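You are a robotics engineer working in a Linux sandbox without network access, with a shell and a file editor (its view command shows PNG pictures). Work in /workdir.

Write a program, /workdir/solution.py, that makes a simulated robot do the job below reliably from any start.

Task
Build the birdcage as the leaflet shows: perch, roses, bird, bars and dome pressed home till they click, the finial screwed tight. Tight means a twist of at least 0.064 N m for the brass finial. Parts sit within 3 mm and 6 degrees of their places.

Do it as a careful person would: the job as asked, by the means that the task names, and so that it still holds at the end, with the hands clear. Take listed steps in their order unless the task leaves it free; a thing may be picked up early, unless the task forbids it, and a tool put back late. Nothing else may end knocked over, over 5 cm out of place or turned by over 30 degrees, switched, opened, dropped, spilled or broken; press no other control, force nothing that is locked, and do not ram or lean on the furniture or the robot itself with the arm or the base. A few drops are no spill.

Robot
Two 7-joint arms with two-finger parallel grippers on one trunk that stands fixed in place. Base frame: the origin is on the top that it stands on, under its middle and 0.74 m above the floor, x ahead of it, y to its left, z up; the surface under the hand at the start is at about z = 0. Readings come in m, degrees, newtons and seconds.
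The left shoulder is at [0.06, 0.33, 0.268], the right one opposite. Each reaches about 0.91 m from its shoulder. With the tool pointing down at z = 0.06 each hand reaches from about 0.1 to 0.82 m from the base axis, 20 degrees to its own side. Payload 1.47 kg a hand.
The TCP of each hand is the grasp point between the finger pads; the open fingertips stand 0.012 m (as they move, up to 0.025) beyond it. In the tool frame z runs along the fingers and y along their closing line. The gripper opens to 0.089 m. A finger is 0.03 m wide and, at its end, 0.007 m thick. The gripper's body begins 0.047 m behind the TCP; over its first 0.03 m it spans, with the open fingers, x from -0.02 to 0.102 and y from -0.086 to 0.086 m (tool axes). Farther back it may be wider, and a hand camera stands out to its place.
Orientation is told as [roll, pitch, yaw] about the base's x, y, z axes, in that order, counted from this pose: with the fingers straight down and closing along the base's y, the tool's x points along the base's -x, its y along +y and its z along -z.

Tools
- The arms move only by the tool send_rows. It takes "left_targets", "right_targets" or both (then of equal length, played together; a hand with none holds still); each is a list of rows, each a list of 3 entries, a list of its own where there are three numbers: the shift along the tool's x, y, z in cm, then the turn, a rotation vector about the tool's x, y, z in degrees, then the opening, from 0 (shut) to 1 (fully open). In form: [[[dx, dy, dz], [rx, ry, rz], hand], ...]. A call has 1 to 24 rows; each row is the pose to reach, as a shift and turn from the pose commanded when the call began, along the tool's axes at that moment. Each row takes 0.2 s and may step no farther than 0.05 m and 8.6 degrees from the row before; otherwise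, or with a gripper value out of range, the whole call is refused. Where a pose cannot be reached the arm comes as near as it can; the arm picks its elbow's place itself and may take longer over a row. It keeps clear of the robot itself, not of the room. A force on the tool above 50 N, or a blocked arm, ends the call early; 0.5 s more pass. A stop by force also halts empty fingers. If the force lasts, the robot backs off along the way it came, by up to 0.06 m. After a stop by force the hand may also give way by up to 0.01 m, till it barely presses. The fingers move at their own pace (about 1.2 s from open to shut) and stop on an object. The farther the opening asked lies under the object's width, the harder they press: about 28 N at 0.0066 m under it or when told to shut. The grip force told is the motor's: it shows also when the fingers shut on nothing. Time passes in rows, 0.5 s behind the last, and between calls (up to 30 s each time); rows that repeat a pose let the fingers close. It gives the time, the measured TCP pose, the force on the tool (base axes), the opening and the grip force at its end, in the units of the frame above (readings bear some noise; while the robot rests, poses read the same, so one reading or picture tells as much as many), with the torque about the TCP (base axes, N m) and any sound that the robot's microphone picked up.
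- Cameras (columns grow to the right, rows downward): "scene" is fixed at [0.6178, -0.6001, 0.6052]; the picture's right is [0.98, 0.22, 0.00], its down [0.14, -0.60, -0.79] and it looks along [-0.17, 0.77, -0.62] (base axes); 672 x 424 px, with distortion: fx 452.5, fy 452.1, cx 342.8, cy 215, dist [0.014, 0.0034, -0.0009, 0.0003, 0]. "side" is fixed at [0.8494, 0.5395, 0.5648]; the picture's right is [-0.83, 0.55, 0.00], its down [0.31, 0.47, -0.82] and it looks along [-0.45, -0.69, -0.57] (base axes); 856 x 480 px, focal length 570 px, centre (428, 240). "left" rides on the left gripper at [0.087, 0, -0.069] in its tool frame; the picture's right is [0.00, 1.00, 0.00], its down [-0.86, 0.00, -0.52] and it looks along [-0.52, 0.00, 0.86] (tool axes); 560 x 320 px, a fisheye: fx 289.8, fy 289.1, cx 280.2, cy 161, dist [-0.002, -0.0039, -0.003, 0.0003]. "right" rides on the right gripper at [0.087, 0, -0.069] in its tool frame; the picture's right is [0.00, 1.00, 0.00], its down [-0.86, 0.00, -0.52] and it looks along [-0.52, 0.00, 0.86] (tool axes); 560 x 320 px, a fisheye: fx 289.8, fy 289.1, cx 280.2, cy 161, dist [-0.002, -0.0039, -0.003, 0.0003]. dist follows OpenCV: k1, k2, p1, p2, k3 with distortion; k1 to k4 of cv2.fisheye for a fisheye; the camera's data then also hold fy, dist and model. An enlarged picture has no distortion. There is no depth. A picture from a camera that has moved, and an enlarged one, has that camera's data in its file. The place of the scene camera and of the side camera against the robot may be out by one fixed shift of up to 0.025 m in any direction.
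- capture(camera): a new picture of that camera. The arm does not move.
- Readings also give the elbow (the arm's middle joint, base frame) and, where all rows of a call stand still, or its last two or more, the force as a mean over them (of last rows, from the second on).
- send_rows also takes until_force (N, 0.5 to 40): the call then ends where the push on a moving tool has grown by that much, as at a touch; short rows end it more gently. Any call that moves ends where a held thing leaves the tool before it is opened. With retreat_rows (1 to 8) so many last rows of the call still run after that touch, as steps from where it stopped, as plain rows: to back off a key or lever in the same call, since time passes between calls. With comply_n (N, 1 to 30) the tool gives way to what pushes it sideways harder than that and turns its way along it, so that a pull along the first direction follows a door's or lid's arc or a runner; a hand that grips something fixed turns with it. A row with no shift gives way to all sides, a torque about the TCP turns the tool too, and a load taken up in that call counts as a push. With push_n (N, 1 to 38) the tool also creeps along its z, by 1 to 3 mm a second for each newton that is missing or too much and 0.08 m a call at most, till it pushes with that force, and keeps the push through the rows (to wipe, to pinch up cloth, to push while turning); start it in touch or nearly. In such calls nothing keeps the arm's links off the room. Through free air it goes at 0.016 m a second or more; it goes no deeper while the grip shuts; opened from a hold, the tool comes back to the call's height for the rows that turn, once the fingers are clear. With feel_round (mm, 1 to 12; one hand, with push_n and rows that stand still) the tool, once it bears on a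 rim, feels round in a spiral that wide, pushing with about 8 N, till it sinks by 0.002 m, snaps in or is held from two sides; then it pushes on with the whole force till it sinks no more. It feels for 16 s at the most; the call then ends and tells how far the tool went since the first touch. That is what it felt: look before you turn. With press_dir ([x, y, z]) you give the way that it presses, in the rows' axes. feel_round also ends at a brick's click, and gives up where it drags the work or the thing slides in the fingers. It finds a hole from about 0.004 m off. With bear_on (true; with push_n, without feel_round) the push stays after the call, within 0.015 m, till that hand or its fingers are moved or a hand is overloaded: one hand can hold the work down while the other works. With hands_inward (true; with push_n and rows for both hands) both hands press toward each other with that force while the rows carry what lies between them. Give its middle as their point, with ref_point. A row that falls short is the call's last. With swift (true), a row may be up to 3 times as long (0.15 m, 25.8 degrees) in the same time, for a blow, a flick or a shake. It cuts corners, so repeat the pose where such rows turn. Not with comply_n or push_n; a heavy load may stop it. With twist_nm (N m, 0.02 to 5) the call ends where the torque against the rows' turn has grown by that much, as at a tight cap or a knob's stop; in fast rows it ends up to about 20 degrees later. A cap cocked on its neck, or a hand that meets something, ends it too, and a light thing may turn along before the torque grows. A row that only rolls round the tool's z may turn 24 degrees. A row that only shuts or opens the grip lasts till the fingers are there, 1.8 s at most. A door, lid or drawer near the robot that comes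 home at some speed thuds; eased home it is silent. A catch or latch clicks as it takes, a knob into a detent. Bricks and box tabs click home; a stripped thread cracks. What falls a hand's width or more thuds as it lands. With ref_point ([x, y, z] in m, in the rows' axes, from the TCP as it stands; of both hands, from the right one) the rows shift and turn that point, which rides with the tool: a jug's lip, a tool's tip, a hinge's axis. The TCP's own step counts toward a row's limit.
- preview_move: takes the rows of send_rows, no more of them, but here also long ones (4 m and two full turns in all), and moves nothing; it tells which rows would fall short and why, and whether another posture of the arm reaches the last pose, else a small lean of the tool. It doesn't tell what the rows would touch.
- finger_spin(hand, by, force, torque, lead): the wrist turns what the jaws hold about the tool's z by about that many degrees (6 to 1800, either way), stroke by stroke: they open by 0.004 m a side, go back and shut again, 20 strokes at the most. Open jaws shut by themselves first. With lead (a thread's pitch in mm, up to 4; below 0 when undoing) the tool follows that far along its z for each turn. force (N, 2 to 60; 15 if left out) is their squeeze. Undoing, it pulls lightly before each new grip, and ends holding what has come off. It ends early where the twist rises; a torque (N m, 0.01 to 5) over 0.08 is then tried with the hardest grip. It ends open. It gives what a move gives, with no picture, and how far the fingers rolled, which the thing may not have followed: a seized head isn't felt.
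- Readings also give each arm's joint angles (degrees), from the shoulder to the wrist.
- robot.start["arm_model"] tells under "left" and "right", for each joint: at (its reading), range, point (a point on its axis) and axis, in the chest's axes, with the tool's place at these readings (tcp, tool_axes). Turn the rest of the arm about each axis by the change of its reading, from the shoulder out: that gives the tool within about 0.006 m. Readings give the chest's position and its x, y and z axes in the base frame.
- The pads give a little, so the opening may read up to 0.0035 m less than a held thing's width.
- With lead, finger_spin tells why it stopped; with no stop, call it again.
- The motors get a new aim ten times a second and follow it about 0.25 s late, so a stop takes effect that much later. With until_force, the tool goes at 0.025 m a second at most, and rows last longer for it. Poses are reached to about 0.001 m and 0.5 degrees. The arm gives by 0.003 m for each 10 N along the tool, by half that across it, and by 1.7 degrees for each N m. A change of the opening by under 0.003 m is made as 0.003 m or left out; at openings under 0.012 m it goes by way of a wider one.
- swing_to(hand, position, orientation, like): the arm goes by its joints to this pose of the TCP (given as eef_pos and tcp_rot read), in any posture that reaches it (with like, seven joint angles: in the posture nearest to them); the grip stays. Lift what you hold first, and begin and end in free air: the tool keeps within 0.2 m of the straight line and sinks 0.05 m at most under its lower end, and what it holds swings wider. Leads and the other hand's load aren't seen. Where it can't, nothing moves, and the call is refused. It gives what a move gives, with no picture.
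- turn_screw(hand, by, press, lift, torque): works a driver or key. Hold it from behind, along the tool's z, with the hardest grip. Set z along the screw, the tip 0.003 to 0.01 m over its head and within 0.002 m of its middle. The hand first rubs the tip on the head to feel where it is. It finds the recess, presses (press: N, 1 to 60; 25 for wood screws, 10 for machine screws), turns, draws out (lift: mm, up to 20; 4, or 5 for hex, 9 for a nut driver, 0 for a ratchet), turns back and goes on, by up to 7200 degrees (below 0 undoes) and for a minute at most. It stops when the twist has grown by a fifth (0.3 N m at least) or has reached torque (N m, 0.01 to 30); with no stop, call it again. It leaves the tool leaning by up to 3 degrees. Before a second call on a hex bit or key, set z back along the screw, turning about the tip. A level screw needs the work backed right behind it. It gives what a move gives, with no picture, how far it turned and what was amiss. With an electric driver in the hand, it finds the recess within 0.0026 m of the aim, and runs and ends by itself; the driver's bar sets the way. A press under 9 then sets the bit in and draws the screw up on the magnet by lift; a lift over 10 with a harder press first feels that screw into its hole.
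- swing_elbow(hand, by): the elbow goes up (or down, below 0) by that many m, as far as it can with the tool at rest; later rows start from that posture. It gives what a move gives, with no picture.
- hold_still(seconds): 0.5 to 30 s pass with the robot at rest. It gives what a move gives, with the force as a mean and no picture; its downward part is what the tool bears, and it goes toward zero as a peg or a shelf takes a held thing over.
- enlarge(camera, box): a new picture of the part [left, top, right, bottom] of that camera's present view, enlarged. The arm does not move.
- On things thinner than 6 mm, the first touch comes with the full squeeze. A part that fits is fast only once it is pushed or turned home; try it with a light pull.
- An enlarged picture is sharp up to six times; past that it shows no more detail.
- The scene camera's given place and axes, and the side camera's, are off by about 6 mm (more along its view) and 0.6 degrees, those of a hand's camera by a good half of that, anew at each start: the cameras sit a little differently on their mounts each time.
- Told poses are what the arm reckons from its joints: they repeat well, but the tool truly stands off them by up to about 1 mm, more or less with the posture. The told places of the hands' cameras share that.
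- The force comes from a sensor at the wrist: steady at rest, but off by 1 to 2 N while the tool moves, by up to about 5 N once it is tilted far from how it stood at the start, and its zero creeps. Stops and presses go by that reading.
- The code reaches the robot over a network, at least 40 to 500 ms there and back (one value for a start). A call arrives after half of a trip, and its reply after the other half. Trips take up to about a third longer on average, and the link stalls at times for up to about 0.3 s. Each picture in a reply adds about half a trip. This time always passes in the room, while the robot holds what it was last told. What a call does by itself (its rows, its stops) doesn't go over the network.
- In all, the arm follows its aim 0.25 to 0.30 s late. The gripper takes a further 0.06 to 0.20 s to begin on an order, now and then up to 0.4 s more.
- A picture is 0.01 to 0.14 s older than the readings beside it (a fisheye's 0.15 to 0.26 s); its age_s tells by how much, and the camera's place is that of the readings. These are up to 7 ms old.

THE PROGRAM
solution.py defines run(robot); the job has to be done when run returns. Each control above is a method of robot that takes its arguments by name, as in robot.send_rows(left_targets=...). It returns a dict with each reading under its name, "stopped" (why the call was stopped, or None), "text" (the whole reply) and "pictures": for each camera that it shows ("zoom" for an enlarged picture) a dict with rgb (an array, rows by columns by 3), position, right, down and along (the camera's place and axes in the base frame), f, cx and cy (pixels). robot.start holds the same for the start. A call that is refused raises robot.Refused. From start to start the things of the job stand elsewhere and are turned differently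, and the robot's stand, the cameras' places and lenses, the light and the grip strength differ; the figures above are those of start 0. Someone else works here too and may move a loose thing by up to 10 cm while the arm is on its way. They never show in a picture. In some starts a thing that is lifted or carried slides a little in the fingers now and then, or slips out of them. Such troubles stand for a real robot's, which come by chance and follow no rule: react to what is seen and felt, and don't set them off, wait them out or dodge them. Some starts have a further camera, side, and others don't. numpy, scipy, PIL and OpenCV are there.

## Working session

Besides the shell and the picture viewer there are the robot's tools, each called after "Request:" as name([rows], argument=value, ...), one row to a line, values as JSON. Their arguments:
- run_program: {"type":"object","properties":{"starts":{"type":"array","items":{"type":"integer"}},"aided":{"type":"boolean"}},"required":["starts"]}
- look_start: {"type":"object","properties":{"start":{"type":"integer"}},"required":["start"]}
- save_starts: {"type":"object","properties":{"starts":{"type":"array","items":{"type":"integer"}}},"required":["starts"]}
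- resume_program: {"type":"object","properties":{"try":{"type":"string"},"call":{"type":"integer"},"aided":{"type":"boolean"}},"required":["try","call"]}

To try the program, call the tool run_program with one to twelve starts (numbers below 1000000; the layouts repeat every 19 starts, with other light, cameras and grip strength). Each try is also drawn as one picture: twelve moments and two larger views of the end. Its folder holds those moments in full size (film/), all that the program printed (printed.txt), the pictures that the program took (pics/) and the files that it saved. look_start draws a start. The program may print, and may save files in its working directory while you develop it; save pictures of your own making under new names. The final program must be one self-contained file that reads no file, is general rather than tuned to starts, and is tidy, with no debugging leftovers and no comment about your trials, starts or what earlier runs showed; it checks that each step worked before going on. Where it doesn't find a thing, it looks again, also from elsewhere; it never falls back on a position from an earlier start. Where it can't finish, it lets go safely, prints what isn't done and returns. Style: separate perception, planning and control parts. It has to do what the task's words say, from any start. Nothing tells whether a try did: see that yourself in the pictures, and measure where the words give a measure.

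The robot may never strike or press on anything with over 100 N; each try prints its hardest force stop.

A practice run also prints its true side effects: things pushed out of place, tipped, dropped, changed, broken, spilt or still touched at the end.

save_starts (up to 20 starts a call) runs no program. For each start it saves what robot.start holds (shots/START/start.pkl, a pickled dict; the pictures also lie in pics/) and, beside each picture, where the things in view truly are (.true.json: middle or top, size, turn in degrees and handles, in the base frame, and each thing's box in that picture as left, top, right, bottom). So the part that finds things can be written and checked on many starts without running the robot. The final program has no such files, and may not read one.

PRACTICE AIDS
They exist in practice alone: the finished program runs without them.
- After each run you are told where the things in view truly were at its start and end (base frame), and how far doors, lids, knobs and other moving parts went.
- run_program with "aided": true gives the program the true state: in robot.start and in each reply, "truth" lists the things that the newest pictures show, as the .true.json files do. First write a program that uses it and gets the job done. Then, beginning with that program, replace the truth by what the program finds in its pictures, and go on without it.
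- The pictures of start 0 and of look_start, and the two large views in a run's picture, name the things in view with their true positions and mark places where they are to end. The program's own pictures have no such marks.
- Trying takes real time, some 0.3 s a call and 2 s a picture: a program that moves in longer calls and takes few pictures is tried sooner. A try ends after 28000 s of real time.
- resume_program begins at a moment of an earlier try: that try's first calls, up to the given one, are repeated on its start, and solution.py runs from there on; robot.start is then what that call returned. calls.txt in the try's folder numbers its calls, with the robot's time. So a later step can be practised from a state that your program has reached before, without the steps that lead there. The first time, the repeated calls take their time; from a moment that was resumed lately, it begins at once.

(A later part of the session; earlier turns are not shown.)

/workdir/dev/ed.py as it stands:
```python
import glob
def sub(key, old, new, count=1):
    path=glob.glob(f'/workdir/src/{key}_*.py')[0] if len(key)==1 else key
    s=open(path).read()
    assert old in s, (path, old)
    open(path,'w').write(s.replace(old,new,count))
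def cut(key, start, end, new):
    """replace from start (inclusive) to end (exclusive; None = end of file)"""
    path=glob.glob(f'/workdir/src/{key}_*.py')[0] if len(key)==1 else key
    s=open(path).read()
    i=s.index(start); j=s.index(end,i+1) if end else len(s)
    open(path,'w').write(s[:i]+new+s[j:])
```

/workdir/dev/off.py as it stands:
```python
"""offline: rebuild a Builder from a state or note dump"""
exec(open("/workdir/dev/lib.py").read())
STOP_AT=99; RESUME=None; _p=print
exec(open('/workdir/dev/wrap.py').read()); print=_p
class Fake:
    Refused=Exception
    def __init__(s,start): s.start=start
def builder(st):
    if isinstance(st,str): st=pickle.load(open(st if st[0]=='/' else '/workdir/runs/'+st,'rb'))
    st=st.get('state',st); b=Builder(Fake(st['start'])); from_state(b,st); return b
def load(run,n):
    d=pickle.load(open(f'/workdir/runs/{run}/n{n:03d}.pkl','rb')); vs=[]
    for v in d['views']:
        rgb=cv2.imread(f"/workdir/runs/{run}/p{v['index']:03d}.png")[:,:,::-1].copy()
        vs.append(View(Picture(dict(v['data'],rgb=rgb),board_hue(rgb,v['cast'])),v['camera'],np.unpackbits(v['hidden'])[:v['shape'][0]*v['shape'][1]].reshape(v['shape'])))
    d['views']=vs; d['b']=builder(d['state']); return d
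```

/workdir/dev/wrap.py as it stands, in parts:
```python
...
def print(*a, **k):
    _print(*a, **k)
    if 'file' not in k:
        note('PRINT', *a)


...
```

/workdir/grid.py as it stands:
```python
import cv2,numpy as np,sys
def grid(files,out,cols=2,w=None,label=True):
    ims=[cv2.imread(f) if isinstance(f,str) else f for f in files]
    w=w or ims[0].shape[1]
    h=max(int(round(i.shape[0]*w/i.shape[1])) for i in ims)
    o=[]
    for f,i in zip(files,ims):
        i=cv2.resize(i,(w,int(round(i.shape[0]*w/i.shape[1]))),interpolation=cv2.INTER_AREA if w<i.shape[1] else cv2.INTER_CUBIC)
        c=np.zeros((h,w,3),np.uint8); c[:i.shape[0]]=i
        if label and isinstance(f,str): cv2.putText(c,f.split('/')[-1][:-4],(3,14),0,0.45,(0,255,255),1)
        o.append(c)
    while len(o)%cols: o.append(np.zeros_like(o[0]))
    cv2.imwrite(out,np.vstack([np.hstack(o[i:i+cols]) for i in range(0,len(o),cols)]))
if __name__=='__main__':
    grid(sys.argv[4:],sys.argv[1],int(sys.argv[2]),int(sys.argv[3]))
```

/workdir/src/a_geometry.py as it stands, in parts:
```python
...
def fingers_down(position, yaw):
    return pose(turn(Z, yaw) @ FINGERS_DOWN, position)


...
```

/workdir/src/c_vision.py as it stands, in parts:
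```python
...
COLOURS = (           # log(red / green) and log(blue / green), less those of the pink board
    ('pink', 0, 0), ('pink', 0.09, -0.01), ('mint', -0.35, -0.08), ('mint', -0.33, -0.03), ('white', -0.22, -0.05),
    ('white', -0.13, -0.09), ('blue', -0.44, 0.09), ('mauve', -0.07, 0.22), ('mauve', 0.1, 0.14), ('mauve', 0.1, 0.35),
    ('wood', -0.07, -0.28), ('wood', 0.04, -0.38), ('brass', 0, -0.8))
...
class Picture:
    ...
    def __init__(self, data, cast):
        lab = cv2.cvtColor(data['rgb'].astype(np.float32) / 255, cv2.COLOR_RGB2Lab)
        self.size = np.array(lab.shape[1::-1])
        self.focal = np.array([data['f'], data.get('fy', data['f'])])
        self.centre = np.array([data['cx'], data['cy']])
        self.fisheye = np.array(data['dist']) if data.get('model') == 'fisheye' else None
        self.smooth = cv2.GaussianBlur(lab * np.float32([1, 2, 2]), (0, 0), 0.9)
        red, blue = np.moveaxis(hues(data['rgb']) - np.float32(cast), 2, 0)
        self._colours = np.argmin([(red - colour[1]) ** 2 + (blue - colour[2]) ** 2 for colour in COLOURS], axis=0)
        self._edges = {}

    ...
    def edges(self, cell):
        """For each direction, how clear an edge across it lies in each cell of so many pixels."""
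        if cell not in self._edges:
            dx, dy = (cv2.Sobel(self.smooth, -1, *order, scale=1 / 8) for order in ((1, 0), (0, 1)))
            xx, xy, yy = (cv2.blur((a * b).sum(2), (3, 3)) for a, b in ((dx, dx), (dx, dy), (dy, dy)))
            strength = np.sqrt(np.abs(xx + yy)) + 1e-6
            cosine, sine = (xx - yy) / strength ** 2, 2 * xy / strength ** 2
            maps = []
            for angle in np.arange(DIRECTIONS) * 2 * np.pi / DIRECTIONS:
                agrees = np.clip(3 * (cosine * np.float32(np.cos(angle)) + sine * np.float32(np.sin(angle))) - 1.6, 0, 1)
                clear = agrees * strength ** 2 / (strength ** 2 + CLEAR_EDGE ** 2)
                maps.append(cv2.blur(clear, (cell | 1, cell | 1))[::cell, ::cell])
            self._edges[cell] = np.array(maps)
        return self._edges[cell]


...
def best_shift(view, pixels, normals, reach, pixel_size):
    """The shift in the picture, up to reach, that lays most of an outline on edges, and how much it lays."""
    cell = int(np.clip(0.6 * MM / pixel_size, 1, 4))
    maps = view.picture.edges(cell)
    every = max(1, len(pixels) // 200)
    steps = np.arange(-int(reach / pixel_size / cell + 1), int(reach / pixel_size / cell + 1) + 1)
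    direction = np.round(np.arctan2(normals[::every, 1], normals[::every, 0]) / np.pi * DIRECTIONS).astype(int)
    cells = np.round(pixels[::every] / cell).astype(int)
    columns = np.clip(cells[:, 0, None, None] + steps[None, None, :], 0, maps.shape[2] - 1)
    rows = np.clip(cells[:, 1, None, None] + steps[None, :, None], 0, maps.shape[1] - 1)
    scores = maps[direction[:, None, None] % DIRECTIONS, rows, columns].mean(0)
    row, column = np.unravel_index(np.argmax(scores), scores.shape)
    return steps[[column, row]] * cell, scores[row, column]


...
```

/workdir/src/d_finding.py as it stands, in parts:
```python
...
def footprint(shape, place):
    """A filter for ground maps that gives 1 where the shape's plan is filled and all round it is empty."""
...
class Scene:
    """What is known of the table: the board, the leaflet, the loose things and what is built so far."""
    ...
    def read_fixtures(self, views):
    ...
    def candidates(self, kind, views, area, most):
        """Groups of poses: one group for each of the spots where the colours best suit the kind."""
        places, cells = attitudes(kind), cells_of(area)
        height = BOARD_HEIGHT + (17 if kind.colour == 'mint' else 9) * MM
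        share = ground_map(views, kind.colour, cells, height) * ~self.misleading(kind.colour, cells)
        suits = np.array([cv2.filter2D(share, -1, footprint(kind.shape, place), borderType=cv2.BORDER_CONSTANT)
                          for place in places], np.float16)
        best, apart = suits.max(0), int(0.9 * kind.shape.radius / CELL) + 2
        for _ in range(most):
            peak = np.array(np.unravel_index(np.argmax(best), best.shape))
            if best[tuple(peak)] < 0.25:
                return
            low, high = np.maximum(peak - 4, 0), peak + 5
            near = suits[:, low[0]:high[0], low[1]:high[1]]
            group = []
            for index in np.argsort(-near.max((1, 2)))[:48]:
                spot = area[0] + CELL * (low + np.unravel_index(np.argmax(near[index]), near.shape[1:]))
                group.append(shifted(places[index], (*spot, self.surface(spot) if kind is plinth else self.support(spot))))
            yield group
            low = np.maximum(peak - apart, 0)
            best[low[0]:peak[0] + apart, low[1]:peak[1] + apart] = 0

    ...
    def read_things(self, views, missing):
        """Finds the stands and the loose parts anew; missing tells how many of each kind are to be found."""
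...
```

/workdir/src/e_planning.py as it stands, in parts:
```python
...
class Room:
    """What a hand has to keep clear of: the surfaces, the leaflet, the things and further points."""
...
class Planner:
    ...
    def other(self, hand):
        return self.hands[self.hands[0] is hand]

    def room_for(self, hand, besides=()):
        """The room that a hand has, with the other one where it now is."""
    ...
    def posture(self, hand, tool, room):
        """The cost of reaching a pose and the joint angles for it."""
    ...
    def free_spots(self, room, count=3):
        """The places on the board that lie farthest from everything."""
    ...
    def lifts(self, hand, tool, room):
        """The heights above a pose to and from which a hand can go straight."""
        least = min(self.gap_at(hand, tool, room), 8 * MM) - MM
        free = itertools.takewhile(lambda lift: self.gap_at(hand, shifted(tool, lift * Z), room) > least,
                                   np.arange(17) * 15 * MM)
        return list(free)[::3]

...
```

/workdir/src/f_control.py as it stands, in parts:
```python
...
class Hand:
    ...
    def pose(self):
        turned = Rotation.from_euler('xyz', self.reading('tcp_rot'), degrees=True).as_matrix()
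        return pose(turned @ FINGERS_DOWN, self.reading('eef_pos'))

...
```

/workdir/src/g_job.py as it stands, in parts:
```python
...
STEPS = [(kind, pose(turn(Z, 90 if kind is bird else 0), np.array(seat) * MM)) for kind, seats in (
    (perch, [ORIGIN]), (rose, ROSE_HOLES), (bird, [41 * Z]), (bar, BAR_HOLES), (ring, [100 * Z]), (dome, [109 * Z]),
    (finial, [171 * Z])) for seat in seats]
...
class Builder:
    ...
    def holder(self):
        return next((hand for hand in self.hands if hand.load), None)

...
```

```bash
cd /workdir && sed -n 300,345p src/e_planning.py; cat dev/wrap.py dev/lib.py dev/t24.py dev/t25.py dev/t15.py; cat L; df -h /workdir | tail -1; du -sh runs
```

```text
    def choosing(self, kind, sequel):
        """Of the loose things of a kind, the one that is easiest to take, and the Pick for it if there is one."""
        picks = [(*self.picking(thing, sequel), thing) for thing in self.scene.of_kind(kind)]
        _, pick, thing = min(picks, key=lambda option: min(option[0], 99) - 5 * option[2].score, default=(NO_WAY, None, None))
        return thing, pick

    def still_good(self, pick, tool, thing):
        """Whether a Pick can be made with the tool at this pose in place of the planned one."""
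        return (np.linalg.norm(twist_to(pick.tool, tool) / spread(6, 6)) < 1
                and Room(self.scene, [thing]).squeeze(tool, pick.grasp.width, pick.opening) < NO_WAY)

    def sighting(self, hand, tool):
        """Two poses from which a hand's camera sees the cage from different sides, the last being the given one."""
        room = Room(self.scene)
        pivot = pose(position=carry(tool, hand.load.place[:3, 3]))
        options = [(abs(abs(roll) - 90) / 30 + 30 * lift, shifted(pivot, lift * Z) @ pose(turn(Z, roll)) @ inverse(pivot) @ tool)
                   for roll in (90, -90, 60, -60, 120, -120) for lift in (0, 0.03, 0.07)]
        _, other = cheapest(options, lambda post: crowding(self.gap_at(hand, post, room), 0.02) + self.posture(hand, post, room)[0])
        return [other, tool]

    def handover(self, giver, kind, grip, opening):
        """The cost of handing a part over, and the giver's pose for it and the other hand's Pick."""
        taker, room, options = self.other(giver), Room(self.scene), []
        giver_cloud = np.vstack(gripper_solids(opening))
        for place, grasp in itertools.product(kind.alike(grip, 45), [grasp for grasp in GRASPS[kind] if grasp.fits]):
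            local, spread_to = place @ grasp.tool, round(grasp.width + 12 * MM, 4)
            cramp = crowding(box_gap(spread_to, carry(inverse(local), giver_cloud), 6 * MM), 6 * MM)
            if cramp < NO_WAY:
                meeting = inverse(pose(axes(Z - local[:3, 2], Z + local[:3, 2] + X / 100), place[:3, 3]))
                for cost, spot in meeting_spots(giver.arm.side):
                    options.append((grasp.cost + cramp + cost, (spot @ meeting, Pick(taker, grasp, spot @ meeting @ local, spread_to))))
        return cheapest(options, lambda option: crowding(room.gap(carry(option[0] @ grip, kind.shape.cloud)), 0.03),
                        lambda option: room.squeeze(option[0], opening + 12 * MM) + room.squeeze(option[1].tool, option[1].opening),
                        lambda option: self.stance(giver, option[0], room) + self.stance(taker, option[1].tool, room))

    def free_spots(self, room, count=3):
        """The places on the board that lie farthest from everything."""
        spots = cells_of(TABLE)[::5, ::5].reshape(-1, 2)
        spots = spots[(self.scene.beyond_board(spots) < -0.04) & (np.abs(spots[:, 1]) < 0.3)]
        free = room.tree.query(np.insert(spots, 2, 0.03, axis=1))[0] + 0.1 * spots[:, 0]
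        for _ in range(count):
            spot = spots[np.argmax(free)]
            free[np.linalg.norm(spots - spot, axis=1) < 0.08] = 0
            yield np.r_[spot, BOARD_HEIGHT]

    def setting_down(self, hand, kind, grip, opening, besides=()):


# ---------------------------------------------------------------- development wrapper
import base64, pickle, time, traceback, os
np.set_printoptions(precision=4, suppress=True, linewidth=200)
KINDS = {k.name: k for k in (plinth, ring, dome, bird, rose, finial, perch, bar, stand)}
_D = dict(calls=0, t=0.0, log=None, n=0, rec=[], truth={}, pics=0)


class _Stop(Exception):
    pass


def _thing(t): return t and (t.kind.name, t.place, t.score)
def _unthing(t): return t and Thing(KINDS[t[0]], t[1], t[2])


def to_state(b):
    s = b.scene
    sc = {k: v for k, v in vars(s).items() if k not in ('loose', 'plinth', 'built')}
    hands = []
    for h in b.hands:
        d = {k: v for k, v in vars(h).items() if k not in ('link', 'arm', 'lens', 'load', 'held_by')}
        lens = h.lens and {k: getattr(h.lens, k) for k in ('size', 'focal', 'centre', 'fisheye')}
        hands.append((d, lens, _thing(h.load), h.load and vars(h.held_by)))
    return dict(scene=sc, loose=[_thing(t) for t in s.loose], plinth=_thing(s.plinth), built=[_thing(t) for t in s.built],
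                hands=hands, start={k: v for k, v in _D['start'].items() if k not in ('pictures', 'truth')},
                readings={k: v for k, v in b.link.readings.items() if k not in ('pictures', 'truth')}, call=_D['calls'])


def from_state(b, st):
    s = b.scene
    vars(s).update(st['scene'])
    s.loose, s.plinth, s.built = [_unthing(t) for t in st['loose']], _unthing(st['plinth']), [_unthing(t) for t in st['built']]
    for h, (d, lens, load, held) in zip(b.hands, st['hands']):
        vars(h).update(d)
        if lens:
            h.lens = Picture.__new__(Picture); vars(h.lens).update(lens)
        h.load, h.held_by = _unthing(load), held and Grasp(**held)
    b.link.readings = st['readings']


def _overlay(view, items, error=None):
    v = view if error is None else replace(view, camera=view.camera @ error)
    im = (255 * (v.picture.rgb[:, :, ::-1] / 255.) ** 0.7).astype(np.uint8).copy()
    im[v.hidden > 0] = im[v.hidden > 0] // 2 + np.uint8([60, 0, 0])
    for sh, pl in items:
        if v.picture.contains(v.project(carry(pl, sh.cloud))).any():
            for u in joined(outline(sh, pl, v))[1][::2]:
                cv2.circle(im, tuple(np.round(u * 16).astype(int)), 8, (0, 255, 0), -1, cv2.LINE_AA, 4)
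    return im


def _packed(v):
    p = v.picture
    return dict(index=p.index, camera=v.camera, hidden=np.packbits(v.hidden > 0), shape=v.hidden.shape, cast=p.cast, data=p.data)


_picture_init = Picture.__init__


def _picture(self, data, cast):
    _picture_init(self, data, cast)
    self.rgb, self.index, self.cast = data['rgb'], data.get('index'), cast
    self.data = {k: v for k, v in data.items() if k != 'rgb'}


Picture.__init__ = _picture


def note(*a, views=None, shape=None, place=None, error=None, scene=None, builder=None, **extra):
    if _D['log'] is None:
        return
    tag = ''
    if views is not None:
        _D['n'] += 1
        tag = f" [{_D['n']:03d}]"
        items = [(t.kind.shape, t.place) for t in scene.things()] if scene else [(shape, place)]
        ims = [_overlay(v, items, error) for v in (views[::3] if scene else views[-4:])]
        top = max(im.shape[0] for im in ims)
        ims = [cv2.copyMakeBorder(im, 0, top - im.shape[0], 0, 0, cv2.BORDER_CONSTANT) for im in ims]
        cv2.imwrite(f"n{_D['n']:03d}_{a[0]}.jpg", np.vstack([np.hstack(ims[:3]), np.hstack(ims[3:])]) if len(ims) == 6 else np.hstack(ims))
        pickle.dump(dict(views=[_packed(v) for v in views], place=place, error=error, text=a, truth=dict(_D['truth']),
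                         state=to_state(_D['builder'])), open(f"n{_D['n']:03d}.pkl", 'wb'))
    text = ' '.join(f'{x:.4g}' if isinstance(x, float) else str(np.round(x, 2) if isinstance(x, np.ndarray) and np.abs(x).max() > 1.01 else x) for x in a)
    print(f"{_D['calls']:4d} {_D['t']:6.1f} {time.process_time():5.0f} {text}{tag}", file=_D['log'], flush=True)
    if scene:
        for t in scene.things():
            print('       ', t.kind.name, f'{t.score:.2f}', (t.middle / MM).round(1), t.place[:3, 2].round(2), file=_D['log'], flush=True)
    if builder:
        pickle.dump(to_state(builder), open(f"state_{_D['calls']:04d}.pkl", 'wb'))
        if len(builder.scene.built) >= STOP_AT and builder.scene.known:
            raise _Stop


class _Robot:
    def __init__(self, robot, start):
        self._robot, self.start, self.Refused = robot, start, robot.Refused

    def __getattr__(self, name):
        def call(**k):
            _D['calls'] += 1
            r = getattr(self._robot, name)(**k)
            _D['t'] = r.get('time_s', _D['t'])
            for p in r.get('pictures', {}).values():
                _D['pics'] += 1
                p['index'] = _D['pics']
                cv2.imwrite(f"p{_D['pics']:03d}.png", p['rgb'][:, :, ::-1])
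            if r.get('truth'):
                _D['truth'] = {i: t for i, t in enumerate(r['truth'])}
            heard = [l for l in r['text'].splitlines() if l.startswith('heard')]
            if heard or r.get('stopped') or name == 'finger_spin':
                note('   ', name, r.get('stopped'), heard, r['text'] if name == 'finger_spin' else '')
            return r
        return call


_print = print


def print(*a, **k):
    _print(*a, **k)
    if 'file' not in k:
        note('PRINT', *a)


def run(robot):
    _D['log'] = open('log.txt', 'w')
    state = RESUME and pickle.loads(base64.b64decode(RESUME))
    _D['start'] = state['start'] if state else robot.start
    _D['calls'] = state['call'] if state else 0
    b = _D['builder'] = Builder(_Robot(robot, _D['start']))
    if state:
        from_state(b, state)
    try:
        if 'experiment' in globals():
            experiment(b)
        else:
            b.build()
    except _Stop:
        pass
    except Exception:
        print(traceback.format_exc()[-1500:])
    print('built', len(b.scene.built), 'time', round(_D['t']), 'cpu', round(time.process_time()))
import pickle,glob,sys,time
sys.path.insert(0,'/workdir')
from grid import grid
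import os
def note(*a,**k): pass
for _f in sorted(glob.glob('/workdir/src/*.py')):
    if os.path.basename(_f)[0]<=os.environ.get('UPTO','z'): exec(compile(open(_f).read(),_f,'exec'))
np.set_printoptions(precision=4,suppress=True,linewidth=170)
CAM0=pose(np.array([[0,1,0],[-0.856,0,-0.517],[-0.517,0,0.856]]).T,[0.087,0,-0.068]); CAM0[:3,:3]=Rotation.from_matrix(CAM0[:3,:3]).as_matrix()
def tool_of(st,h): return pose(Rotation.from_euler('xyz',st[h+'_tcp_rot'],degrees=True).as_matrix()@FINGERS_DOWN,st[h+'_eef_pos'])
class Rec:
    def __init__(s,run):
        s.run=run; s.d={t[0]:t for t in pickle.load(open(f'/workdir/runs/{run}/rec.pkl','rb'))}; s.eye={'left':CAM0,'right':CAM0}
    def load(s):
        e=pickle.load(open('/workdir/dev/eyes.pkl','rb'))[s.run]; s.eye,s.plinth=e; return s
    def bgr(s,tag): return cv2.imread(f'/workdir/runs/{s.run}/{tag}.png')
    def tool(s,tag,h=None): return tool_of(s.d[tag][2],h or s.d[tag][4])
    def truth(s,name,tag=None):
        out={}
        for t in ([s.d[tag]] if tag else s.d.values()):
            for x in t[3]:
                if name in x['name']: out[tuple(x['centre'])]=x
        return list(out.values())
    def view(s,tag):
        _,p,st,tr,h=s.d[tag]; p=dict(p); p['rgb']=s.bgr(tag)[:,:,::-1].copy(); pic=Picture(p,board_hue(s.bgr(f'sv_{h}1' if f'sv_{h}1' in s.d else f'cal_{h}1')[:,:,::-1])); pic.bgr=s.bgr(tag)
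        v=View(pic,tool_of(st,h)@s.eye[h],np.zeros(pic.bgr.shape[:2],np.uint8))
        return v.behind(gripper_solids(st[h+'_grip_width'])[:8],tool_of(st,h))
    def calibrate(s,verbose=False):
        for h in('left','right'):
            vs=[s.view(f'cal_{h}{i}') for i in range(3)]
            f=fit(PLINTH,pose(position=[0.38,0,0.028]),vs,spread((5,5,0.05),(0.2,0.2,3)),reach=0.012,camera_leeway=spread(4,0.5))
            s.eye[h]=CAM0@f.camera_error; s.plinth=f.place
            if verbose: print(s.run,h,round(f.score,2),f.place[:3,3],np.degrees(turn_vector(f.place[:3,:3])).round(2),(f.camera_error[:3,3]*1000).round(2),np.degrees(turn_vector(f.camera_error[:3,:3])).round(2))
        return s
def bright(im,g=0.7): return (255*(im/255.)**g).astype(np.uint8)
def overlay(view,items,im=None,col=(0,255,0),k=1):
    im=bright(view.picture.bgr) if im is None else im
    im=im.copy(); im[view.hidden>0]=im[view.hidden>0]//2+np.uint8([60,0,0])
    if k!=1: im=cv2.resize(im,None,fx=k,fy=k,interpolation=cv2.INTER_CUBIC)
    for sh,pl in items:
        for u in joined(outline(sh,pl,view))[1]: cv2.circle(im,tuple(np.round(((u+0.5)*k-0.5)*16).astype(int)),12,col,-1,cv2.LINE_AA,4)
    return im
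def ortho(view,O,U,V,ur,vr,s=20,step=2):
    """mm ranges; s px per mm"""
    us=np.arange(ur[0],ur[1],1/s); vs=np.arange(vr[1],vr[0],-1/s); uu,vv=np.meshgrid(us,vs)
    q=view.project(O+uu.reshape(-1,1)*MM*U+vv.reshape(-1,1)*MM*V).reshape(*uu.shape,2)
    im=bright(sampled(view.picture.bgr,q),0.6); ov=im.copy()
    for u in np.arange(np.ceil(ur[0]/step)*step,ur[1],step):
        x=int((u-ur[0])*s); cv2.line(ov,(x,0),(x,9999),(255,255,0) if round(u)%10 else (0,0,255),1)
    for v in np.arange(np.ceil(vr[0]/step)*step,vr[1],step):
        y=int((vr[1]-v)*s); cv2.line(ov,(0,y),(9999,y),(255,255,0) if round(v)%10 else (0,0,255),1)
    im=cv2.addWeighted(im,0.8,ov,0.2,0)
    for u in np.arange(np.ceil(ur[0]/10)*10,ur[1],10): cv2.putText(im,f'{u:.0f}',(int((u-ur[0])*s),12),0,0.4,(0,255,255),1)
    for v in np.arange(np.ceil(vr[0]/10)*10,vr[1],10): cv2.putText(im,f'{v:.0f}',(0,int((vr[1]-v)*s)),0,0.4,(0,255,255),1)
    return im
def lying(shape,c,hd,tilt,roll=0):
    R=turn(Z,hd)@turn(Y,tilt)@turn(Z,roll); return pose(R,np.array(c)-R@shape.middle)
def flat(v,P,ur,vr,s,U=None):
    O=P[:3,3]; z=P[:3,2]; U=unit(np.cross(z,v.camera[:3,3]-O)) if U is None else U; return ortho(v,O,U,z,ur,vr,s)
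"""survey regression: t24.py RUN... compares with shots truth"""
exec(open("/workdir/dev/off.py").read())
import json,re
NAMES={'ring':ring,'perch':perch,'bluebird':bird,'rose':rose,'bar':bar,'dome':dome,'finial':finial}
def truth(start):
    out={}
    for f in glob.glob(f'/workdir/shots/{start%19}/pics/*.true.json')+glob.glob(f'/workdir/shots/{start%19}/*.true.json'):
        j=json.load(open(f))
        for t in (j if isinstance(j,list) else j.get('things',[])):
            k=NAMES.get(t['name'].split()[-1])
            if k: out[(k.name,tuple(t['centre']))]=(k,np.array(t['centre']))
    return list(out.values())
def first_survey(run): return int(re.search(r'survey \[(\d+)\]',open(f'/workdir/runs/{run}/log.txt').read()).group(1))
if __name__=='__main__':
  for run in sys.argv[1:]:
    run=os.path.basename(run.rstrip('/'))
    d=load(run,first_survey(run)); s=d['b'].scene; views=d['views']; t0=time.time()
    vars(s).pop('table_edge',None); s.table=TABLE
    views=[replace(v,hidden=cv2.dilate(v.hidden,np.ones((1,1) if int(run[:3])>26 else (25,25) if v.picture.fisheye is not None else (71,71)))) for v in views]
    s.read_fixtures(views); s.read_things(views,{k:k.count for k,_ in STEPS})
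    tr=truth(int(run.split('start')[1])); out=[]; used=set(); worst={}
    for k,c in tr:
        m=min(s.of_kind(k),key=lambda t:np.linalg.norm(t.middle-c),default=None)
        e=np.linalg.norm(m.middle-c) if m else 9
        if e>0.008: out.append(f'MISS {k.name} {c} {e:.3f}')
        else: used.add(m); worst[k.name]=min(worst.get(k.name,1),round(float(m.score),2))
    out+=[f'FALSE {t.kind.name} {t.middle.round(3)} {t.score:.2f}' for t in s.loose if t not in used and t.kind is not stand]
    print(run,f'{time.time()-t0:.0f}s',len(tr),'stands',len(s.of_kind(stand)),' '.join(f'{k}:{v}' for k,v in sorted(worst.items())),out)
exec(open("/workdir/dev/off.py").read())
b=builder(sys.argv[1]); kind,seat=STEPS[len(b.scene.built)]; print(kind.name)
seq=b.plan.sequel(kind,b.scene.plinth.place@seat)
for t in b.scene.of_kind(kind):
    t0=time.time(); c,p=b.plan.picking(t,seq); print(t.middle.round(4),t.place[:3,2].round(2),c,p and (p.hand.name,GRASPS[kind].index(p.grasp),p.grasp.fits,p.tool[:3,2].round(2),p.tool[:3,0].round(2),p.opening,Room(b.scene,[t]).gripper_gap(p.tool,p.opening)),time.time()-t0)
exec(open("/workdir/dev/off.py").read())
import sys,collections
b=builder(sys.argv[1]); kind=KINDS[sys.argv[2]]
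for t in b.scene.of_kind(kind):
    print(t.middle.round(4),t.place[:3,2].round(2))
    room=Room(b.scene,[t]); best=[]
    for place,(i,g) in itertools.product(kind.alike(t.place),enumerate(GRASPS[kind])):
        tool=place@g.tool
        if tool[2,2]<-0.3:
            o=round(g.width+5*MM,4)
            best.append((min(room.floor_gap(tool,o),room.floor_gap(tool,g.width)),room.gripper_gap(tool,o),i,tool[2,2]))
    best.sort(key=lambda r:-min(r[:2]))
    for r in best[:5]: print(np.array(r[:2])*1000,r[2:])
    t0=time.time(); print(b.plan.picking(t,lambda h,g:0)[0],time.time()-t0)
#!/bin/bash
# L run [from-call] [to-call] : log without routes and survey lists
awk -v a=${2:-0} -v b=${3:-99999} '$1+0>=a && $1+0<=b && $0 !~ /^        / && $4!="route" && $0 !~ /changed by as much/' /workdir/runs/$1/log.txt | tr -s ' ' | cut -c1-${W:-170}
/dev/vda        252G  4.1G   78G   5% /
2.6G	runs
```

```bash
cd /workdir && cat > dev/t26.py <<'E'
exec(open("/workdir/dev/off.py").read())
import resource,re
def rss(): return resource.getrusage(resource.RUSAGE_SELF).ru_maxrss//1024
run=sys.argv[1]; print('import',rss())
n=int(re.search(r'survey \[(\d+)\]',open(f'/workdir/runs/{run}/log.txt').read()).group(1))
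d=load(run,n); s=d['b'].scene; views=d['views']; print('load',rss(),len(views),[v.hidden.shape for v in views[:3]])
t0=time.time(); s.read_fixtures(views); print('fix',rss(),time.time()-t0)
f=Scene.find
def find(self,kind,*a,**k):
    r=f(self,kind,*a,**k); print(kind.name,rss(),round(time.time()-t0,1), sum(m.nbytes for v in views for m in v.picture._edges.values())>>20); return r
Scene.find=find
s.read_things(views,{k:k.count for k,_ in STEPS})
E
python3 dev/t26.py 027_start34; ls runs/027_start19; cat runs/027_start19/printed.txt | tail -5; cat runs/027_start31/printed.txt | tail
```

```text
import 85
load 265 18 [(320, 560), (560, 560), (560, 560)]
fix 265 0.6544420719146729
stand 434 2.3 184
ring 454 3.6 198
dome 454 5.1 198
bird 619 9.8 198
rose 619 11.0 198
finial 619 13.1 198
perch 619 15.6 198
bar 619 16.3 198
log.txt
n001.pkl
n001_calibrate.jpg
n002.pkl
n002_calibrate.jpg
p001.png
p002.png
p003.png
p004.png
p005.png
p006.png
p007.png
p008.png
p009.png
p010.png
p011.png
p012.png
p013.png
p014.png
p015.png
p016.png
p017.png
p018.png
p019.png
p020.png
p021.png
p022.png
p023.png
p024.png
pics
printed.txt
solution.py
state_0000.pkl
```

```bash
cd /workdir && PYTHONPATH=dev python3 - <<'E'
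from ed import *
sub('c',"self._colours = np.argmin([(red - colour[1]) ** 2 + (blue - colour[2]) ** 2 for colour in COLOURS], axis=0)",
 "self._colours = np.uint8(np.argmin([(red - colour[1]) ** 2 + (blue - colour[2]) ** 2 for colour in COLOURS], axis=0))")
sub('c','''how clear an edge across it lies in each cell of so many pixels."""''','''how clear (0 to 255) an edge across it lies in each cell of so many pixels."""''')
sub('c',"maps.append(cv2.blur(clear, (cell | 1, cell | 1))[::cell, ::cell])","maps.append(np.uint8(255 * cv2.blur(clear, (cell | 1, cell | 1))[::cell, ::cell] + 0.5))")
sub('c',"rows, columns].mean(0)","rows, columns].mean(0) / 255")
sub('d','''        suits = np.array([cv2.filter2D(share, -1, footprint(kind.shape, place), borderType=cv2.BORDER_CONSTANT)
                          for place in places], np.float16)
''','''        suits = np.zeros((len(places), *share.shape), np.float16)
        for suit, place in zip(suits, places):
            suit[:] = cv2.filter2D(share, -1, footprint(kind.shape, place), borderType=cv2.BORDER_CONSTANT)
''')
E
python3 dev/t26.py 027_start34; python3 dev/t15.py 027_start30/$(cd runs/027_start30; ls state_* | tail -1) perch; ./L 027_start30 | tail -20; ls runs/027_start30/*.jpg
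```

```text
import 85
load 227 18 [(320, 560), (560, 560), (560, 560)]
fix 227 0.6969261169433594
stand 248 2.2 46
ring 260 3.3 49
dome 263 4.7 49
bird 331 9.0 49
rose 331 10.2 49
finial 331 12.3 49
perch 331 14.8 49
bar 331 15.5 49
[ 0.2638 -0.098   0.0091] [-0.05  0.99 -0.09]
[0.7853 0.    ] (4, np.float64(-0.9949456671083274))
[0.7853 0.    ] (5, np.float64(-0.9949456671083274))
[0.2624 0.    ] (6, np.float64(-0.9949456671083274))
[0.2624 0.    ] (7, np.float64(-0.9949456671083274))
[1.221 0.   ] (8, np.float64(-0.9949456671083274))
inf 2.2887086868286133
 64 176.4 66 inspect perch True 0.8822 [ 0.264 -0.0981 0.009 ] [-0.0502 0.9952 -0.0834] [005]
 64 176.4 69 PRINT There is no room to take the perch.
 64 176.4 69 step 0
 68 189.3 71 inspect perch True 0.8937 [ 0.2637 -0.0978 0.0091] [-0.0483 0.9951 -0.0863] [006]
 71 195.2 71 inspect perch True 0.8937 [ 0.2637 -0.098 0.0091] [-0.0473 0.9949 -0.0887] [007]
 71 195.2 73 PRINT There is no room to take the perch.
 71 195.2 73 step 0
 75 206.7 75 inspect perch True 0.8939 [ 0.2638 -0.0978 0.0091] [-0.0486 0.995 -0.0868] [008]
 78 212.6 76 inspect perch True 0.8939 [ 0.264 -0.0981 0.0091] [-0.0498 0.995 -0.0868] [009]
 78 212.6 78 PRINT There is no room to take the perch.
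 78 212.6 78 step 0
 82 224.4 80 inspect perch True 0.8818 [ 0.2638 -0.098 0.0091] [-0.0495 0.9949 -0.0878] [010]
 85 230.3 80 inspect perch True 0.8818 [ 0.2638 -0.098 0.0091] [-0.0492 0.995 -0.0871] [011]
 85 230.3 83 PRINT There is no room to take the perch.
 85 230.3 83 step 0
 89 242.5 85 inspect perch True 0.8879 [ 0.2638 -0.0981 0.0091] [-0.0491 0.9948 -0.0892] [012]
 92 248.4 85 inspect perch True 0.8879 [ 0.2638 -0.0983 0.0092] [-0.0484 0.9947 -0.091 ] [013]
 92 248.4 88 PRINT There is no room to take the perch.
 94 256.4 88 PRINT Not fitted: perch, rose, rose, bird, bar, bar, bar, bar, bar, bar, bar, bar, ring, dome, finial.
 94 256.4 88 PRINT built 0 time 256 cpu 88
runs/027_start30/n001_calibrate.jpg
runs/027_start30/n002_calibrate.jpg
runs/027_start30/n003_survey.jpg
runs/027_start30/n004_inspect.jpg
runs/027_start30/n005_inspect.jpg
runs/027_start30/n006_inspect.jpg
runs/027_start30/n007_inspect.jpg
runs/027_start30/n008_inspect.jpg
runs/027_start30/n009_inspect.jpg
runs/027_start30/n010_inspect.jpg
runs/027_start30/n011_inspect.jpg
runs/027_start30/n012_inspect.jpg
runs/027_start30/n013_inspect.jpg
```

View /workdir/runs/027_start30/n005_inspect.jpg

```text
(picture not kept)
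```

```bash
cd /workdir && ls shots/11 shots/11/pics; python3 - <<'E'
import pickle
s=pickle.load(open('/workdir/runs/027_start30/state_0064.pkl','rb'))
print(s['scene'])
for t in s['loose']: print(t[0],t[1][:3,3].round(3),t[1][:3,2].round(2))
E
cp shots/11/pics/*scene.png v/a.png 2>/dev/null; ls runs/027_start30 | head -5; python3 grid.py v/a.png 2 700 $(ls shots/11/pics/*.png | head -4)
```

```text
shots/11:
pics
start.pkl

shots/11/pics:
000_left.json
000_left.png
000_left.true.json
000_right.json
000_right.png
000_right.true.json
000_scene.json
000_scene.png
000_scene.true.json
000_side.json
000_side.png
000_side.true.json
{'table': array([[ 0.18 , -0.618],
       [ 0.616,  0.616]]), 'board': (array([[ 5.58648396e-03, -9.99984395e-01,  0.00000000e+00,
         4.30004150e-01],
       [ 9.99984395e-01,  5.58648396e-03,  0.00000000e+00,
         7.54237175e-04],
       [ 0.00000000e+00,  0.00000000e+00,  1.00000000e+00,
         0.00000000e+00],
       [ 0.00000000e+00,  0.00000000e+00,  0.00000000e+00,
         1.00000000e+00]]), array([0.33038604, 0.14048396])), 'leaflet': (np.float64(0.25600000000000006), np.float64(-0.1999999999999998), np.float64(0.21600000000000058)), 'known': np.True_}
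ring [ 0.474 -0.205  0.02 ] [-0.   -0.01  1.  ]
dome [0.46  0.206 0.018] [ 0. -0.  1.]
bird [0.53  0.188 0.028] [ 0.94 -0.03 -0.35]
rose [0.553 0.056 0.02 ] [0. 0. 1.]
rose [0.385 0.098 0.02 ] [0. 0. 1.]
finial [0.547 0.26  0.011] [-0. -0.  1.]
perch [ 0.265 -0.114  0.01 ] [-0.05  1.   -0.08]
bar [0.345 0.171 0.025] [0. 0. 1.]
bar [0.345 0.261 0.025] [ 0.01 -0.    1.  ]
bar [0.345 0.127 0.026] [-0. -0.  1.]
bar [0.347 0.216 0.026] [-0.01 -0.    1.  ]
bar [ 0.343 -0.214  0.025] [ 0.01 -0.    1.  ]
bar [ 0.343 -0.169  0.025] [ 0.01 -0.01  1.  ]
bar [ 0.344 -0.26   0.025] [0. 0. 1.]
bar [ 0.344 -0.124  0.025] [0. 0. 1.]
stand [ 0.523 -0.086  0.025] [-0. -0.  1.]
stand [0.525 0.117 0.025] [-0.  0.  1.]
stand [0.525 0.055 0.025] [-0. -0.  1.]
stand [ 0.344 -0.26   0.025] [-0. -0.  1.]
stand [0.345 0.261 0.025] [-0. -0.  1.]
stand [ 0.344 -0.169  0.025] [-0.  0.  1.]
stand [ 0.344 -0.125  0.025] [-0.  0.  1.]
stand [ 0.525 -0.015  0.025] [-0. -0.  1.]
stand [ 0.344 -0.215  0.025] [-0. -0.  1.]
stand [0.346 0.216 0.025] [-0.  0.  1.]
stand [0.345 0.126 0.025] [-0. -0.  1.]
stand [0.345 0.171 0.025] [-0. -0.  1.]
stand [ 0.265 -0.117  0.014] [-0. -0.  1.]
calls.txt
film
film.png
log.txt
n001.pkl
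```

```bash
cd /workdir && grep -l "slipped\|left the tool" runs/*/log.txt; for r in 024_start10 027_start32; do echo == $r; grep -n -B6 -A3 "slipped" runs/$r/log.txt | grep -v '^[0-9]*-        ' | tr -s ' ' | cut -c1-200; done; tail -25 runs/027_start32/printed.txt | cut -c1-300
```

```text
runs/018_start4/log.txt
runs/020_start18/log.txt
runs/023_start18/log.txt
runs/023_start7/log.txt
runs/024_start10/log.txt
runs/027_start32/log.txt
== 024_start10
369- 550 828.7 57 grasp 0 0.012 28 [0.2 0.1 0.4]
370- 552 831.2 57 route right [ 0.3447 -0.215 0.2717] [0.47 0.0308 0.2854] [0.47 0.0308 0.1954] [ 54. 3. -21. 110. 26. 56. -119.]
371- 555 838.2 57 route left [0.42 0.419 0.3 ] [0.4689 0.1487 0.1609] [0.4689 0.1487 0.1609] [ 55. -3. -43. 136. 44. 48. 70.]
372- 556 841.6 57 route right [0.47 0.0308 0.1954] [0.47 0.0308 0.1954] [0.47 0.0308 0.1954] [ 54. 8. -20. 118. 34. 44. -128.]
373- 558 842.8 58 route right [0.47 0.0308 0.1954] [0.47 0.0308 0.1954] [0.47 0.0308 0.1954] [ 55. 8. -20. 118. 34. 44. -28.]
374- 559 846.2 58 swing_to stopped (right hand): the held thing left the tool; the commanded pose is now the measured one [] 
375: 559 846.2 58 PRINT The bar slipped out of the fingers.
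376- 559 846.2 58 step 9
377- 559 846.2 58 route right [0.47 0.0308 0.1958] [ 0.42 -0.421 0.3 ] [ 0.42 -0.421 0.3 ] [ 36. -29. -41. 125. -19. 79. -56.]
378- 560 849.1 58 route left [0.4689 0.1487 0.1609] [0.4311 0.4352 0.2622] [0.4311 0.4352 0.2622] [ 45. -21. -69. 121. 10. 79. -113.]
--
582- 851 1262.5 91 pick left 1 True [0.5439 0.3787 0.0279] [ 0.0015 -0.0004 -1. ] 0.036
583- 852 1264.9 91 route left [0.5437 0.3785 0.137 ] [0.5438 0.3788 0.0729] [0.5438 0.3788 0.0729] [ 33. 21. -40. 124. 21. 42. -6.]
584- 855 1269.3 91 inspect finial True 0.7142 [0.5439 0.3786 0.0137] [-0.002 0.0001 1. ] [069]
585- 859 1275.8 91 grasp 0 0.0236 28 [-0.1 -0.2 0.7]
586- 861 1279.2 91 route left [0.5437 0.3786 0.0731] [0.52 0.0136 0.1792] [0.52 0.0136 0.1792] [ 49. 14. -22. 114. 38. 48. -137.]
587- 862 1282.7 91 swing_to stopped (left hand): the held thing left the tool; the commanded pose is now the measured one ['heard: thud'] 
588: 862 1282.7 91 PRINT The finial slipped out of the fingers.
589- 862 1282.7 91 step 14
590- 863 1284.8 91 route left [0.5248 0.0238 0.175 ] [0.4311 0.4352 0.2622] [0.4311 0.4352 0.2622] [ 45. -21. -69. 121. 10. 79. -113.]
591- 868 1287.7 91 route left [0.4311 0.4352 0.2622] [0.4311 0.2552 0.2622] [0.4311 0.2552 0.2622] [ 44. -27. -44. 135. 14. 64. -93.]
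== 027_start32
116- 158 304.4 75 route left [0.42 0.42 0.3 ] [0.4336 0.4392 0.2722] [0.4336 0.4392 0.2722] [ 46. -20. -69. 119. 10. 80. -114.]
117- 163 308.0 75 route left [0.4336 0.4392 0.2722] [0.4336 0.2592 0.2722] [0.4336 0.2592 0.2722] [ 44. -27. -44. 133. 14. 65. -93.]
118- 168 311.8 75 route left [0.4336 0.2592 0.2722] [0.4336 0.1092 0.2722] [0.4336 0.1092 0.2722] [ 52. -19. -31. 133. 24. 54. -81.]
119- 173 316.0 76 route left [0.4336 0.1092 0.2722] [0.42 0.42 0.3 ] [0.42 0.42 0.3 ] [ 37. -29. -41. 125. -19. 79. -56.]
120- 174 319.0 76 route right [ 0.42 -0.42 0.3 ] [ 0.4297 -0.4388 0.2578] [ 0.4297 -0.4388 0.2578] [ 45. -21. -70. 121. 10. 78. -114.]
121- 175 321.4 76 swing_to stopped (right hand): the held thing left the tool; the commanded pose is now the measured one ['heard: thud'] 
122: 175 321.4 76 PRINT The rose slipped out of the fingers.
123- 175 321.4 76 step 1
124- 175 321.4 76 route right [ 0.43 -0.4386 0.2583] [ 0.42 -0.42 0.3 ] [ 0.42 -0.42 0.3 ] [ 37. -29. -41. 125. -19. 79. -56.]
125- 176 323.6 76 route left [0.42 0.42 0.3 ] [0.4336 0.4392 0.2722] [0.4336 0.4392 0.2722] [ 46. -20. -69. 119. 10. 80. -114.]
There is no room to fit the rose.
The right hand has no way to its aim.
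The rose slipped out of the fingers.
The fingers did not close on the rose.
The rose is not where it was seen.
The rose is not where it was seen.
Not fitted: rose, rose, bird, bar, bar, bar, bar, bar, bar, bar, bar, ring, dome, finial.
built 1 time 490 cpu 121
```

```bash
cd /workdir && for r in 018_start4 020_start18 023_start18 023_start7; do echo == $r; grep -B3 -A1 "slipped\|left the tool" runs/$r/log.txt | grep -v '^        ' | tr -s ' ' | cut -c1-150| head -12; done; W=200 ./L 027_start32 60 | head -60; ls runs/027_start32/*.jpg | tail -12
```

```text
== 018_start4
 93 166.8 171 gauge perch 0.7419 [ 0.587 0.3936 -0.9233 -0.6473 0.1653 -0.2398] [ 0.001 -0.0249 0.0099 0.0001 0. 0. ] [007]
 93 166.8 171 route right [ 0.5218 -0.069 0.2211] [ 0.42 -0.42 0.3 ] [ 0.42 -0.42 0.3 ] [ 37. -29. -41. 125. -19. 79. -56.]
 94 170.9 171 route left [0.52 0.0223 0.1979] [0.3798 0.0007 0.1099] [0.3798 0.0007 0.1099] [ 60. 8. -14. 129. 2. 44. -13.]
 95 173.5 171 swing_to stopped (left hand): the held thing left the tool; the commanded pose is now the measured one [] 
 95 173.5 171 PRINT Fitting the perch: the perch slipped out of the fingers.
 95 173.5 171 step 0 perch 1
== 020_start18
 198 356.1 7 inspect bird True 0.3566 [ 0.4841 -0.092 0.0236] [ 0.9198 -0.179 -0.3492] [010]
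 202 364.2 7 grasp 0 0.004 25.4 [-0.7 -0.3 -0.3]
 204 367.9 8 route right [ 0.4796 -0.0891 0.0922] [ 0.46 -0.0245 0.1701] [ 0.46 -0.0245 0.1701] [ 59. 4. -35. 132. 68. 47. -116.]
 205 371.1 8 swing_to stopped (right hand): the held thing left the tool; the commanded pose is now the measured one ['heard: thud'] 
 205 371.1 8 PRINT Fitting the bird: the bird slipped out of the fingers.
 205 371.1 8 step 3 bird 1
== 023_start18
 614 1097.5 63 route right [0.47 0.0309 0.1952] [0.47 0.0309 0.1952] [0.47 0.0309 0.1952] [ 54. 8. -20. 118. 34. 44. -128.]
 616 1098.9 63 route right [0.47 0.0309 0.1952] [0.47 0.0309 0.1952] [0.47 0.0309 0.1952] [ 55. 8. -20. 118. 34. 44. -28.]
 619 1103.9 63 route right [0.47 0.0309 0.1952] [0.47 0.0309 0.1952] [0.47 0.0309 0.1952] [ 54. 8. -20. 118. 34. 44. 72.]
 620 1107.0 63 swing_to stopped (right hand): the held thing left the tool; the commanded pose is now the measured one [] 
 620 1107.0 63 PRINT Fitting the bar: the bar slipped out of the fingers.
 620 1107.0 64 step 10 bar 1
== 023_start7
 237 457.9 32 press [-4.9 4.4 27.1] [-1.3 1.2 -3.2 0. -0. 0.1]
 238 459.4 32 press [-5.5 5.1 27.2] [-2. 1.8 -3.8 0.07 0.07 0.1 ]
 239 461.3 32 press [-8.3 5.5 30.6] [-2. 2. -3.9 -0.07 0.07 -0. ]
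 240 465.1 32 send_rows stopped in row 8 (left hand): the held thing left the tool; the commanded pose is now the measured one [] 
 240 465.1 32 PRINT Fitting the rose: the rose slipped out of the fingers.
 241 466.5 32 send_rows stopped in row 2 (left hand): the held thing left the tool; the commanded pose is now the measured one [] 
 241 466.5 32 PRINT Traceback (most recent call last):
--
 self.check_load()
 ~~~~~~~~~~~~~~~^^
 File "solution.py", line 1341, in check_load
 raise Loss(f'the {lost.kind.name} slipped out of the fingers')
 60 131.1 67 inspect perch True 0.8466 [ 0.4075 -0.0896 0.0211] [-0.9366 0.3254 -0.13 ] [004]
 60 131.1 67 pick right 5 False [ 0.4241 -0.095 0.0426] [ 0.1173 -0.0584 -0.9914] 0.03
 65 141.5 67 inspect perch True 0.8466 [ 0.408 -0.0898 0.0198] [-0.9487 0.3149 -0.0294] [005]
 65 141.5 67 pick right 5 False [ 0.4266 -0.0956 0.0394] [ 0.0229 -0.0242 -0.9994] 0.03
 69 145.5 67 inspect perch True 0.8466 [ 0.4079 -0.0897 0.0197] [-0.9479 0.3165 -0.0353] [006]
 73 152.7 67 grasp 0 0.0179 28.1 [0.6 0.3 0.7]
 82 167.6 68 handover 0.66511965 [-0.2 -1.32 0.06 -2.12 1.28 0.63] [007]
 86 174.8 69 grasp 0 0.0136 27.7 [ 1.8 -1.5 -1.1]
 102 205.2 70 gauge perch 0.90688324 [ 0.4968 -0.1542 -0.1575 0.1296 0.6374 0.6079] [-0.0152 0.0567 -0.0322 -0.0003 -0.0001 -0.0001] [008]
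 109 217.4 70 sight 0.98868793 [-0.0415 0.2608 -0.3097 0.1388 0.1054 -0.0733] [009]
 109 217.4 70 ready
 111 222.3 70 peck [0. 0. 0.] 6.613 [0.1 0.3 0. ] [0.43 0.28 3.39]
 112 223.4 70 press [ 0. 0. -0.1] [ 0.2 0.3 -1.1 0. 0. 0. ]
 113 224.6 70 press [ 0. -0.4 0.2] [ 0.2 0.2 -2. 0. 0. 0. ]
 114 225.8 70 press [-0.2 -0.5 0.2] [-0.3 -0.3 -2.4 0. 0. 0. ]
 115 226.9 70 press [-0.8 0.1 2.5] [-0.3 -0.5 -2.4 0. 0. 0. ]
 116 228.0 70 press [-0.8 -0.4 3.9] [-0.3 -0.4 -2.4 -0.14 0. -0. ]
 117 229.2 70 press [-1.2 0. 5.8] [-0.2 -0.4 -2.5 -0.14 0. -0. ]
 118 230.3 70 press [-0.6 -0.5 6.7] [-0.1 -0.3 -2.5 -0.07 -0.07 -0.1 ]
 119 231.4 70 press [-0.3 -1.1 8.1] [-0.1 -0.1 -2.5 -0.28 -0.14 -0.1 ]
 120 232.6 70 press [-0.5 -0.9 9.7] [ 0.2 -0.3 -2.6 0.21 0.07 -0.2 ]
 121 233.7 70 press [ 0.6 -0.1 11.2] [ 0.3 0.3 -2.6 -0.14 0.14 -0. ]
 122 234.9 70 press [-0.1 0.4 13.1] [ 0.2 0.3 -2.6 -0.14 0.14 -0.1 ]
 123 236.0 70 press [-0.3 0.6 14.9] [ 0.4 0.1 -2.8 -0.21 0.07 -0.1 ]
 124 237.2 70 send_rows None ['heard: snap'] 
 124 237.2 70 press [ 1.7 -1.5 12.8] [-0.3 -0.1 -4.1 -0. -0.28 0.4 ]
 125 239.2 70 pressed True [-0.4096 0.4082 -0.7125]
 127 242.0 70 step 1
 132 251.5 73 inspect rose True 0.8326 [ 0.4695 -0.1065 0.027 ] [0. 0. 1.] [010]
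 135 259.5 73 inspect rose True 0.8326 [ 0.4718 -0.1064 0.0221] [0. 0. 1.] [011]
 135 259.5 73 pick right 0 True [ 0.4718 -0.1064 0.0492] [ 0. 0. -1.] 0.0437
 139 264.5 74 inspect rose True 0.8326 [ 0.4716 -0.1064 0.0221] [0. 0. 1.] [012]
 143 271.6 74 grasp 0.029 0.0304 2.1 [0.5 0.1 0.7]
 144 272.7 74 grasp 0.0259 0.0297 10 [0.5 0.3 1.7]
 156 296.6 75 gauge rose 0.92012864 [ 0.4 0.14 0.02 10.96 -1.68 -0.1 ] [-0.0045 -0.0005 0.0118 0. -0. -0. ] [013]
 156 296.6 75 PRINT There is no room to fit the rose.
 157 300.7 75 PRINT The right hand has no way to its aim.
 157 300.7 75 step 1
 175 321.4 76 swing_to stopped (right hand): the held thing left the tool; the commanded pose is now the measured one ['heard: thud'] 
 175 321.4 76 PRINT The rose slipped out of the fingers.
 175 321.4 76 step 1
 208 351.7 90 survey [014]
 208 351.7 90 step 1 surveyed
 213 379.6 94 inspect rose True 0.8301 [0.2962 0.1809 0.027 ] [0. 0. 1.] [015]
 216 383.9 95 inspect rose True 0.8301 [0.2977 0.1808 0.0224] [0. 0. 1.] [016]
 216 383.9 97 pick right 10 True [0.2996 0.1813 0.0499] [ 0.1344 0.036 -0.9903] 0.0437
 222 397.6 98 inspect rose True 0.8301 [0.2979 0.1809 0.0218] [0. 0. 1.] [017]
 226 404.8 98 grasp 0.029 0.0299 1.9 [1.2 0.6 0.6]
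 227 405.9 98 grasp 0.0259 0.0281 7.1 [1.2 0.3 0.2]
 228 407.3 98 PRINT The fingers did not close on the rose.
 229 410.1 98 step 1
 235 424.3 103 inspect rose False 0.8301 [0.2979 0.1809 0.0218] [0. 0. 1.] [018]
 235 424.3 103 PRINT The rose is not where it was seen.
 235 424.3 103 step 1
 268 455.2 119 survey [019]
 268 455.2 119 step 1 surveyed
 272 481.7 121 inspect rose True 0.2963 [ 0.4337 -0.363 0.0097] [-0.5629 -0.325 0.76 ] [020]
 275 486.1 121 inspect rose False 0.2963 [ 0.4337 -0.363 0.0097] [-0.5629 -0.325 0.76 ] [021]
 275 486.1 121 PRINT The rose is not where it was seen.
 276 489.5 121 PRINT Not fitted: rose, rose, bird, bar, bar, bar, bar, bar, bar, bar, bar, ring, dome, finial.
runs/027_start32/n010_inspect.jpg
runs/027_start32/n011_inspect.jpg
runs/027_start32/n012_inspect.jpg
runs/027_start32/n013_gauge.jpg
runs/027_start32/n014_survey.jpg
runs/027_start32/n015_inspect.jpg
runs/027_start32/n016_inspect.jpg
runs/027_start32/n017_inspect.jpg
runs/027_start32/n018_inspect.jpg
runs/027_start32/n019_survey.jpg
runs/027_start32/n020_inspect.jpg
runs/027_start32/n021_inspect.jpg
```

```bash
cd /workdir && cat > dev/t27.py <<'E'
exec(open("/workdir/dev/off.py").read())
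b=builder('027_start32/state_0157.pkl'); h=b.holder(); print(h.name,h.pose,np.degrees(h.joints),b.plan.other(h).pose[:3,3])
spot=next(b.plan.free_spots(Room(b.scene))); print(spot)
tool=fingers_down(spot+0.25*Z,130*h.arm.side); room=b.plan.room_for(h)
print(b.plan.lifts(h,h.aim,room),b.plan.lifts(h,tool,room),b.plan.posture(h,tool,room))
E
python3 dev/t27.py; python3 grid.py v/a.png 1 1100 runs/027_start32/n018_inspect.jpg runs/027_start32/n021_inspect.jpg
```

```text
right [[ 0.5037 -0.8639  0.002   0.4697]
 [-0.7846 -0.4565  0.4196  0.066 ]
 [-0.3616 -0.2129 -0.9077  0.1209]
 [ 0.      0.      0.      1.    ]] [ 52.6  18.8 -13.6 116.9  42.4  35.4  66.9] [0.4199 0.4206 0.3   ]
[0.52  0.28  0.011]
[np.float64(0.0), np.float64(0.045), np.float64(0.09), np.float64(0.135), np.float64(0.18), np.float64(0.225)] [np.float64(0.0)] (inf, None)
```

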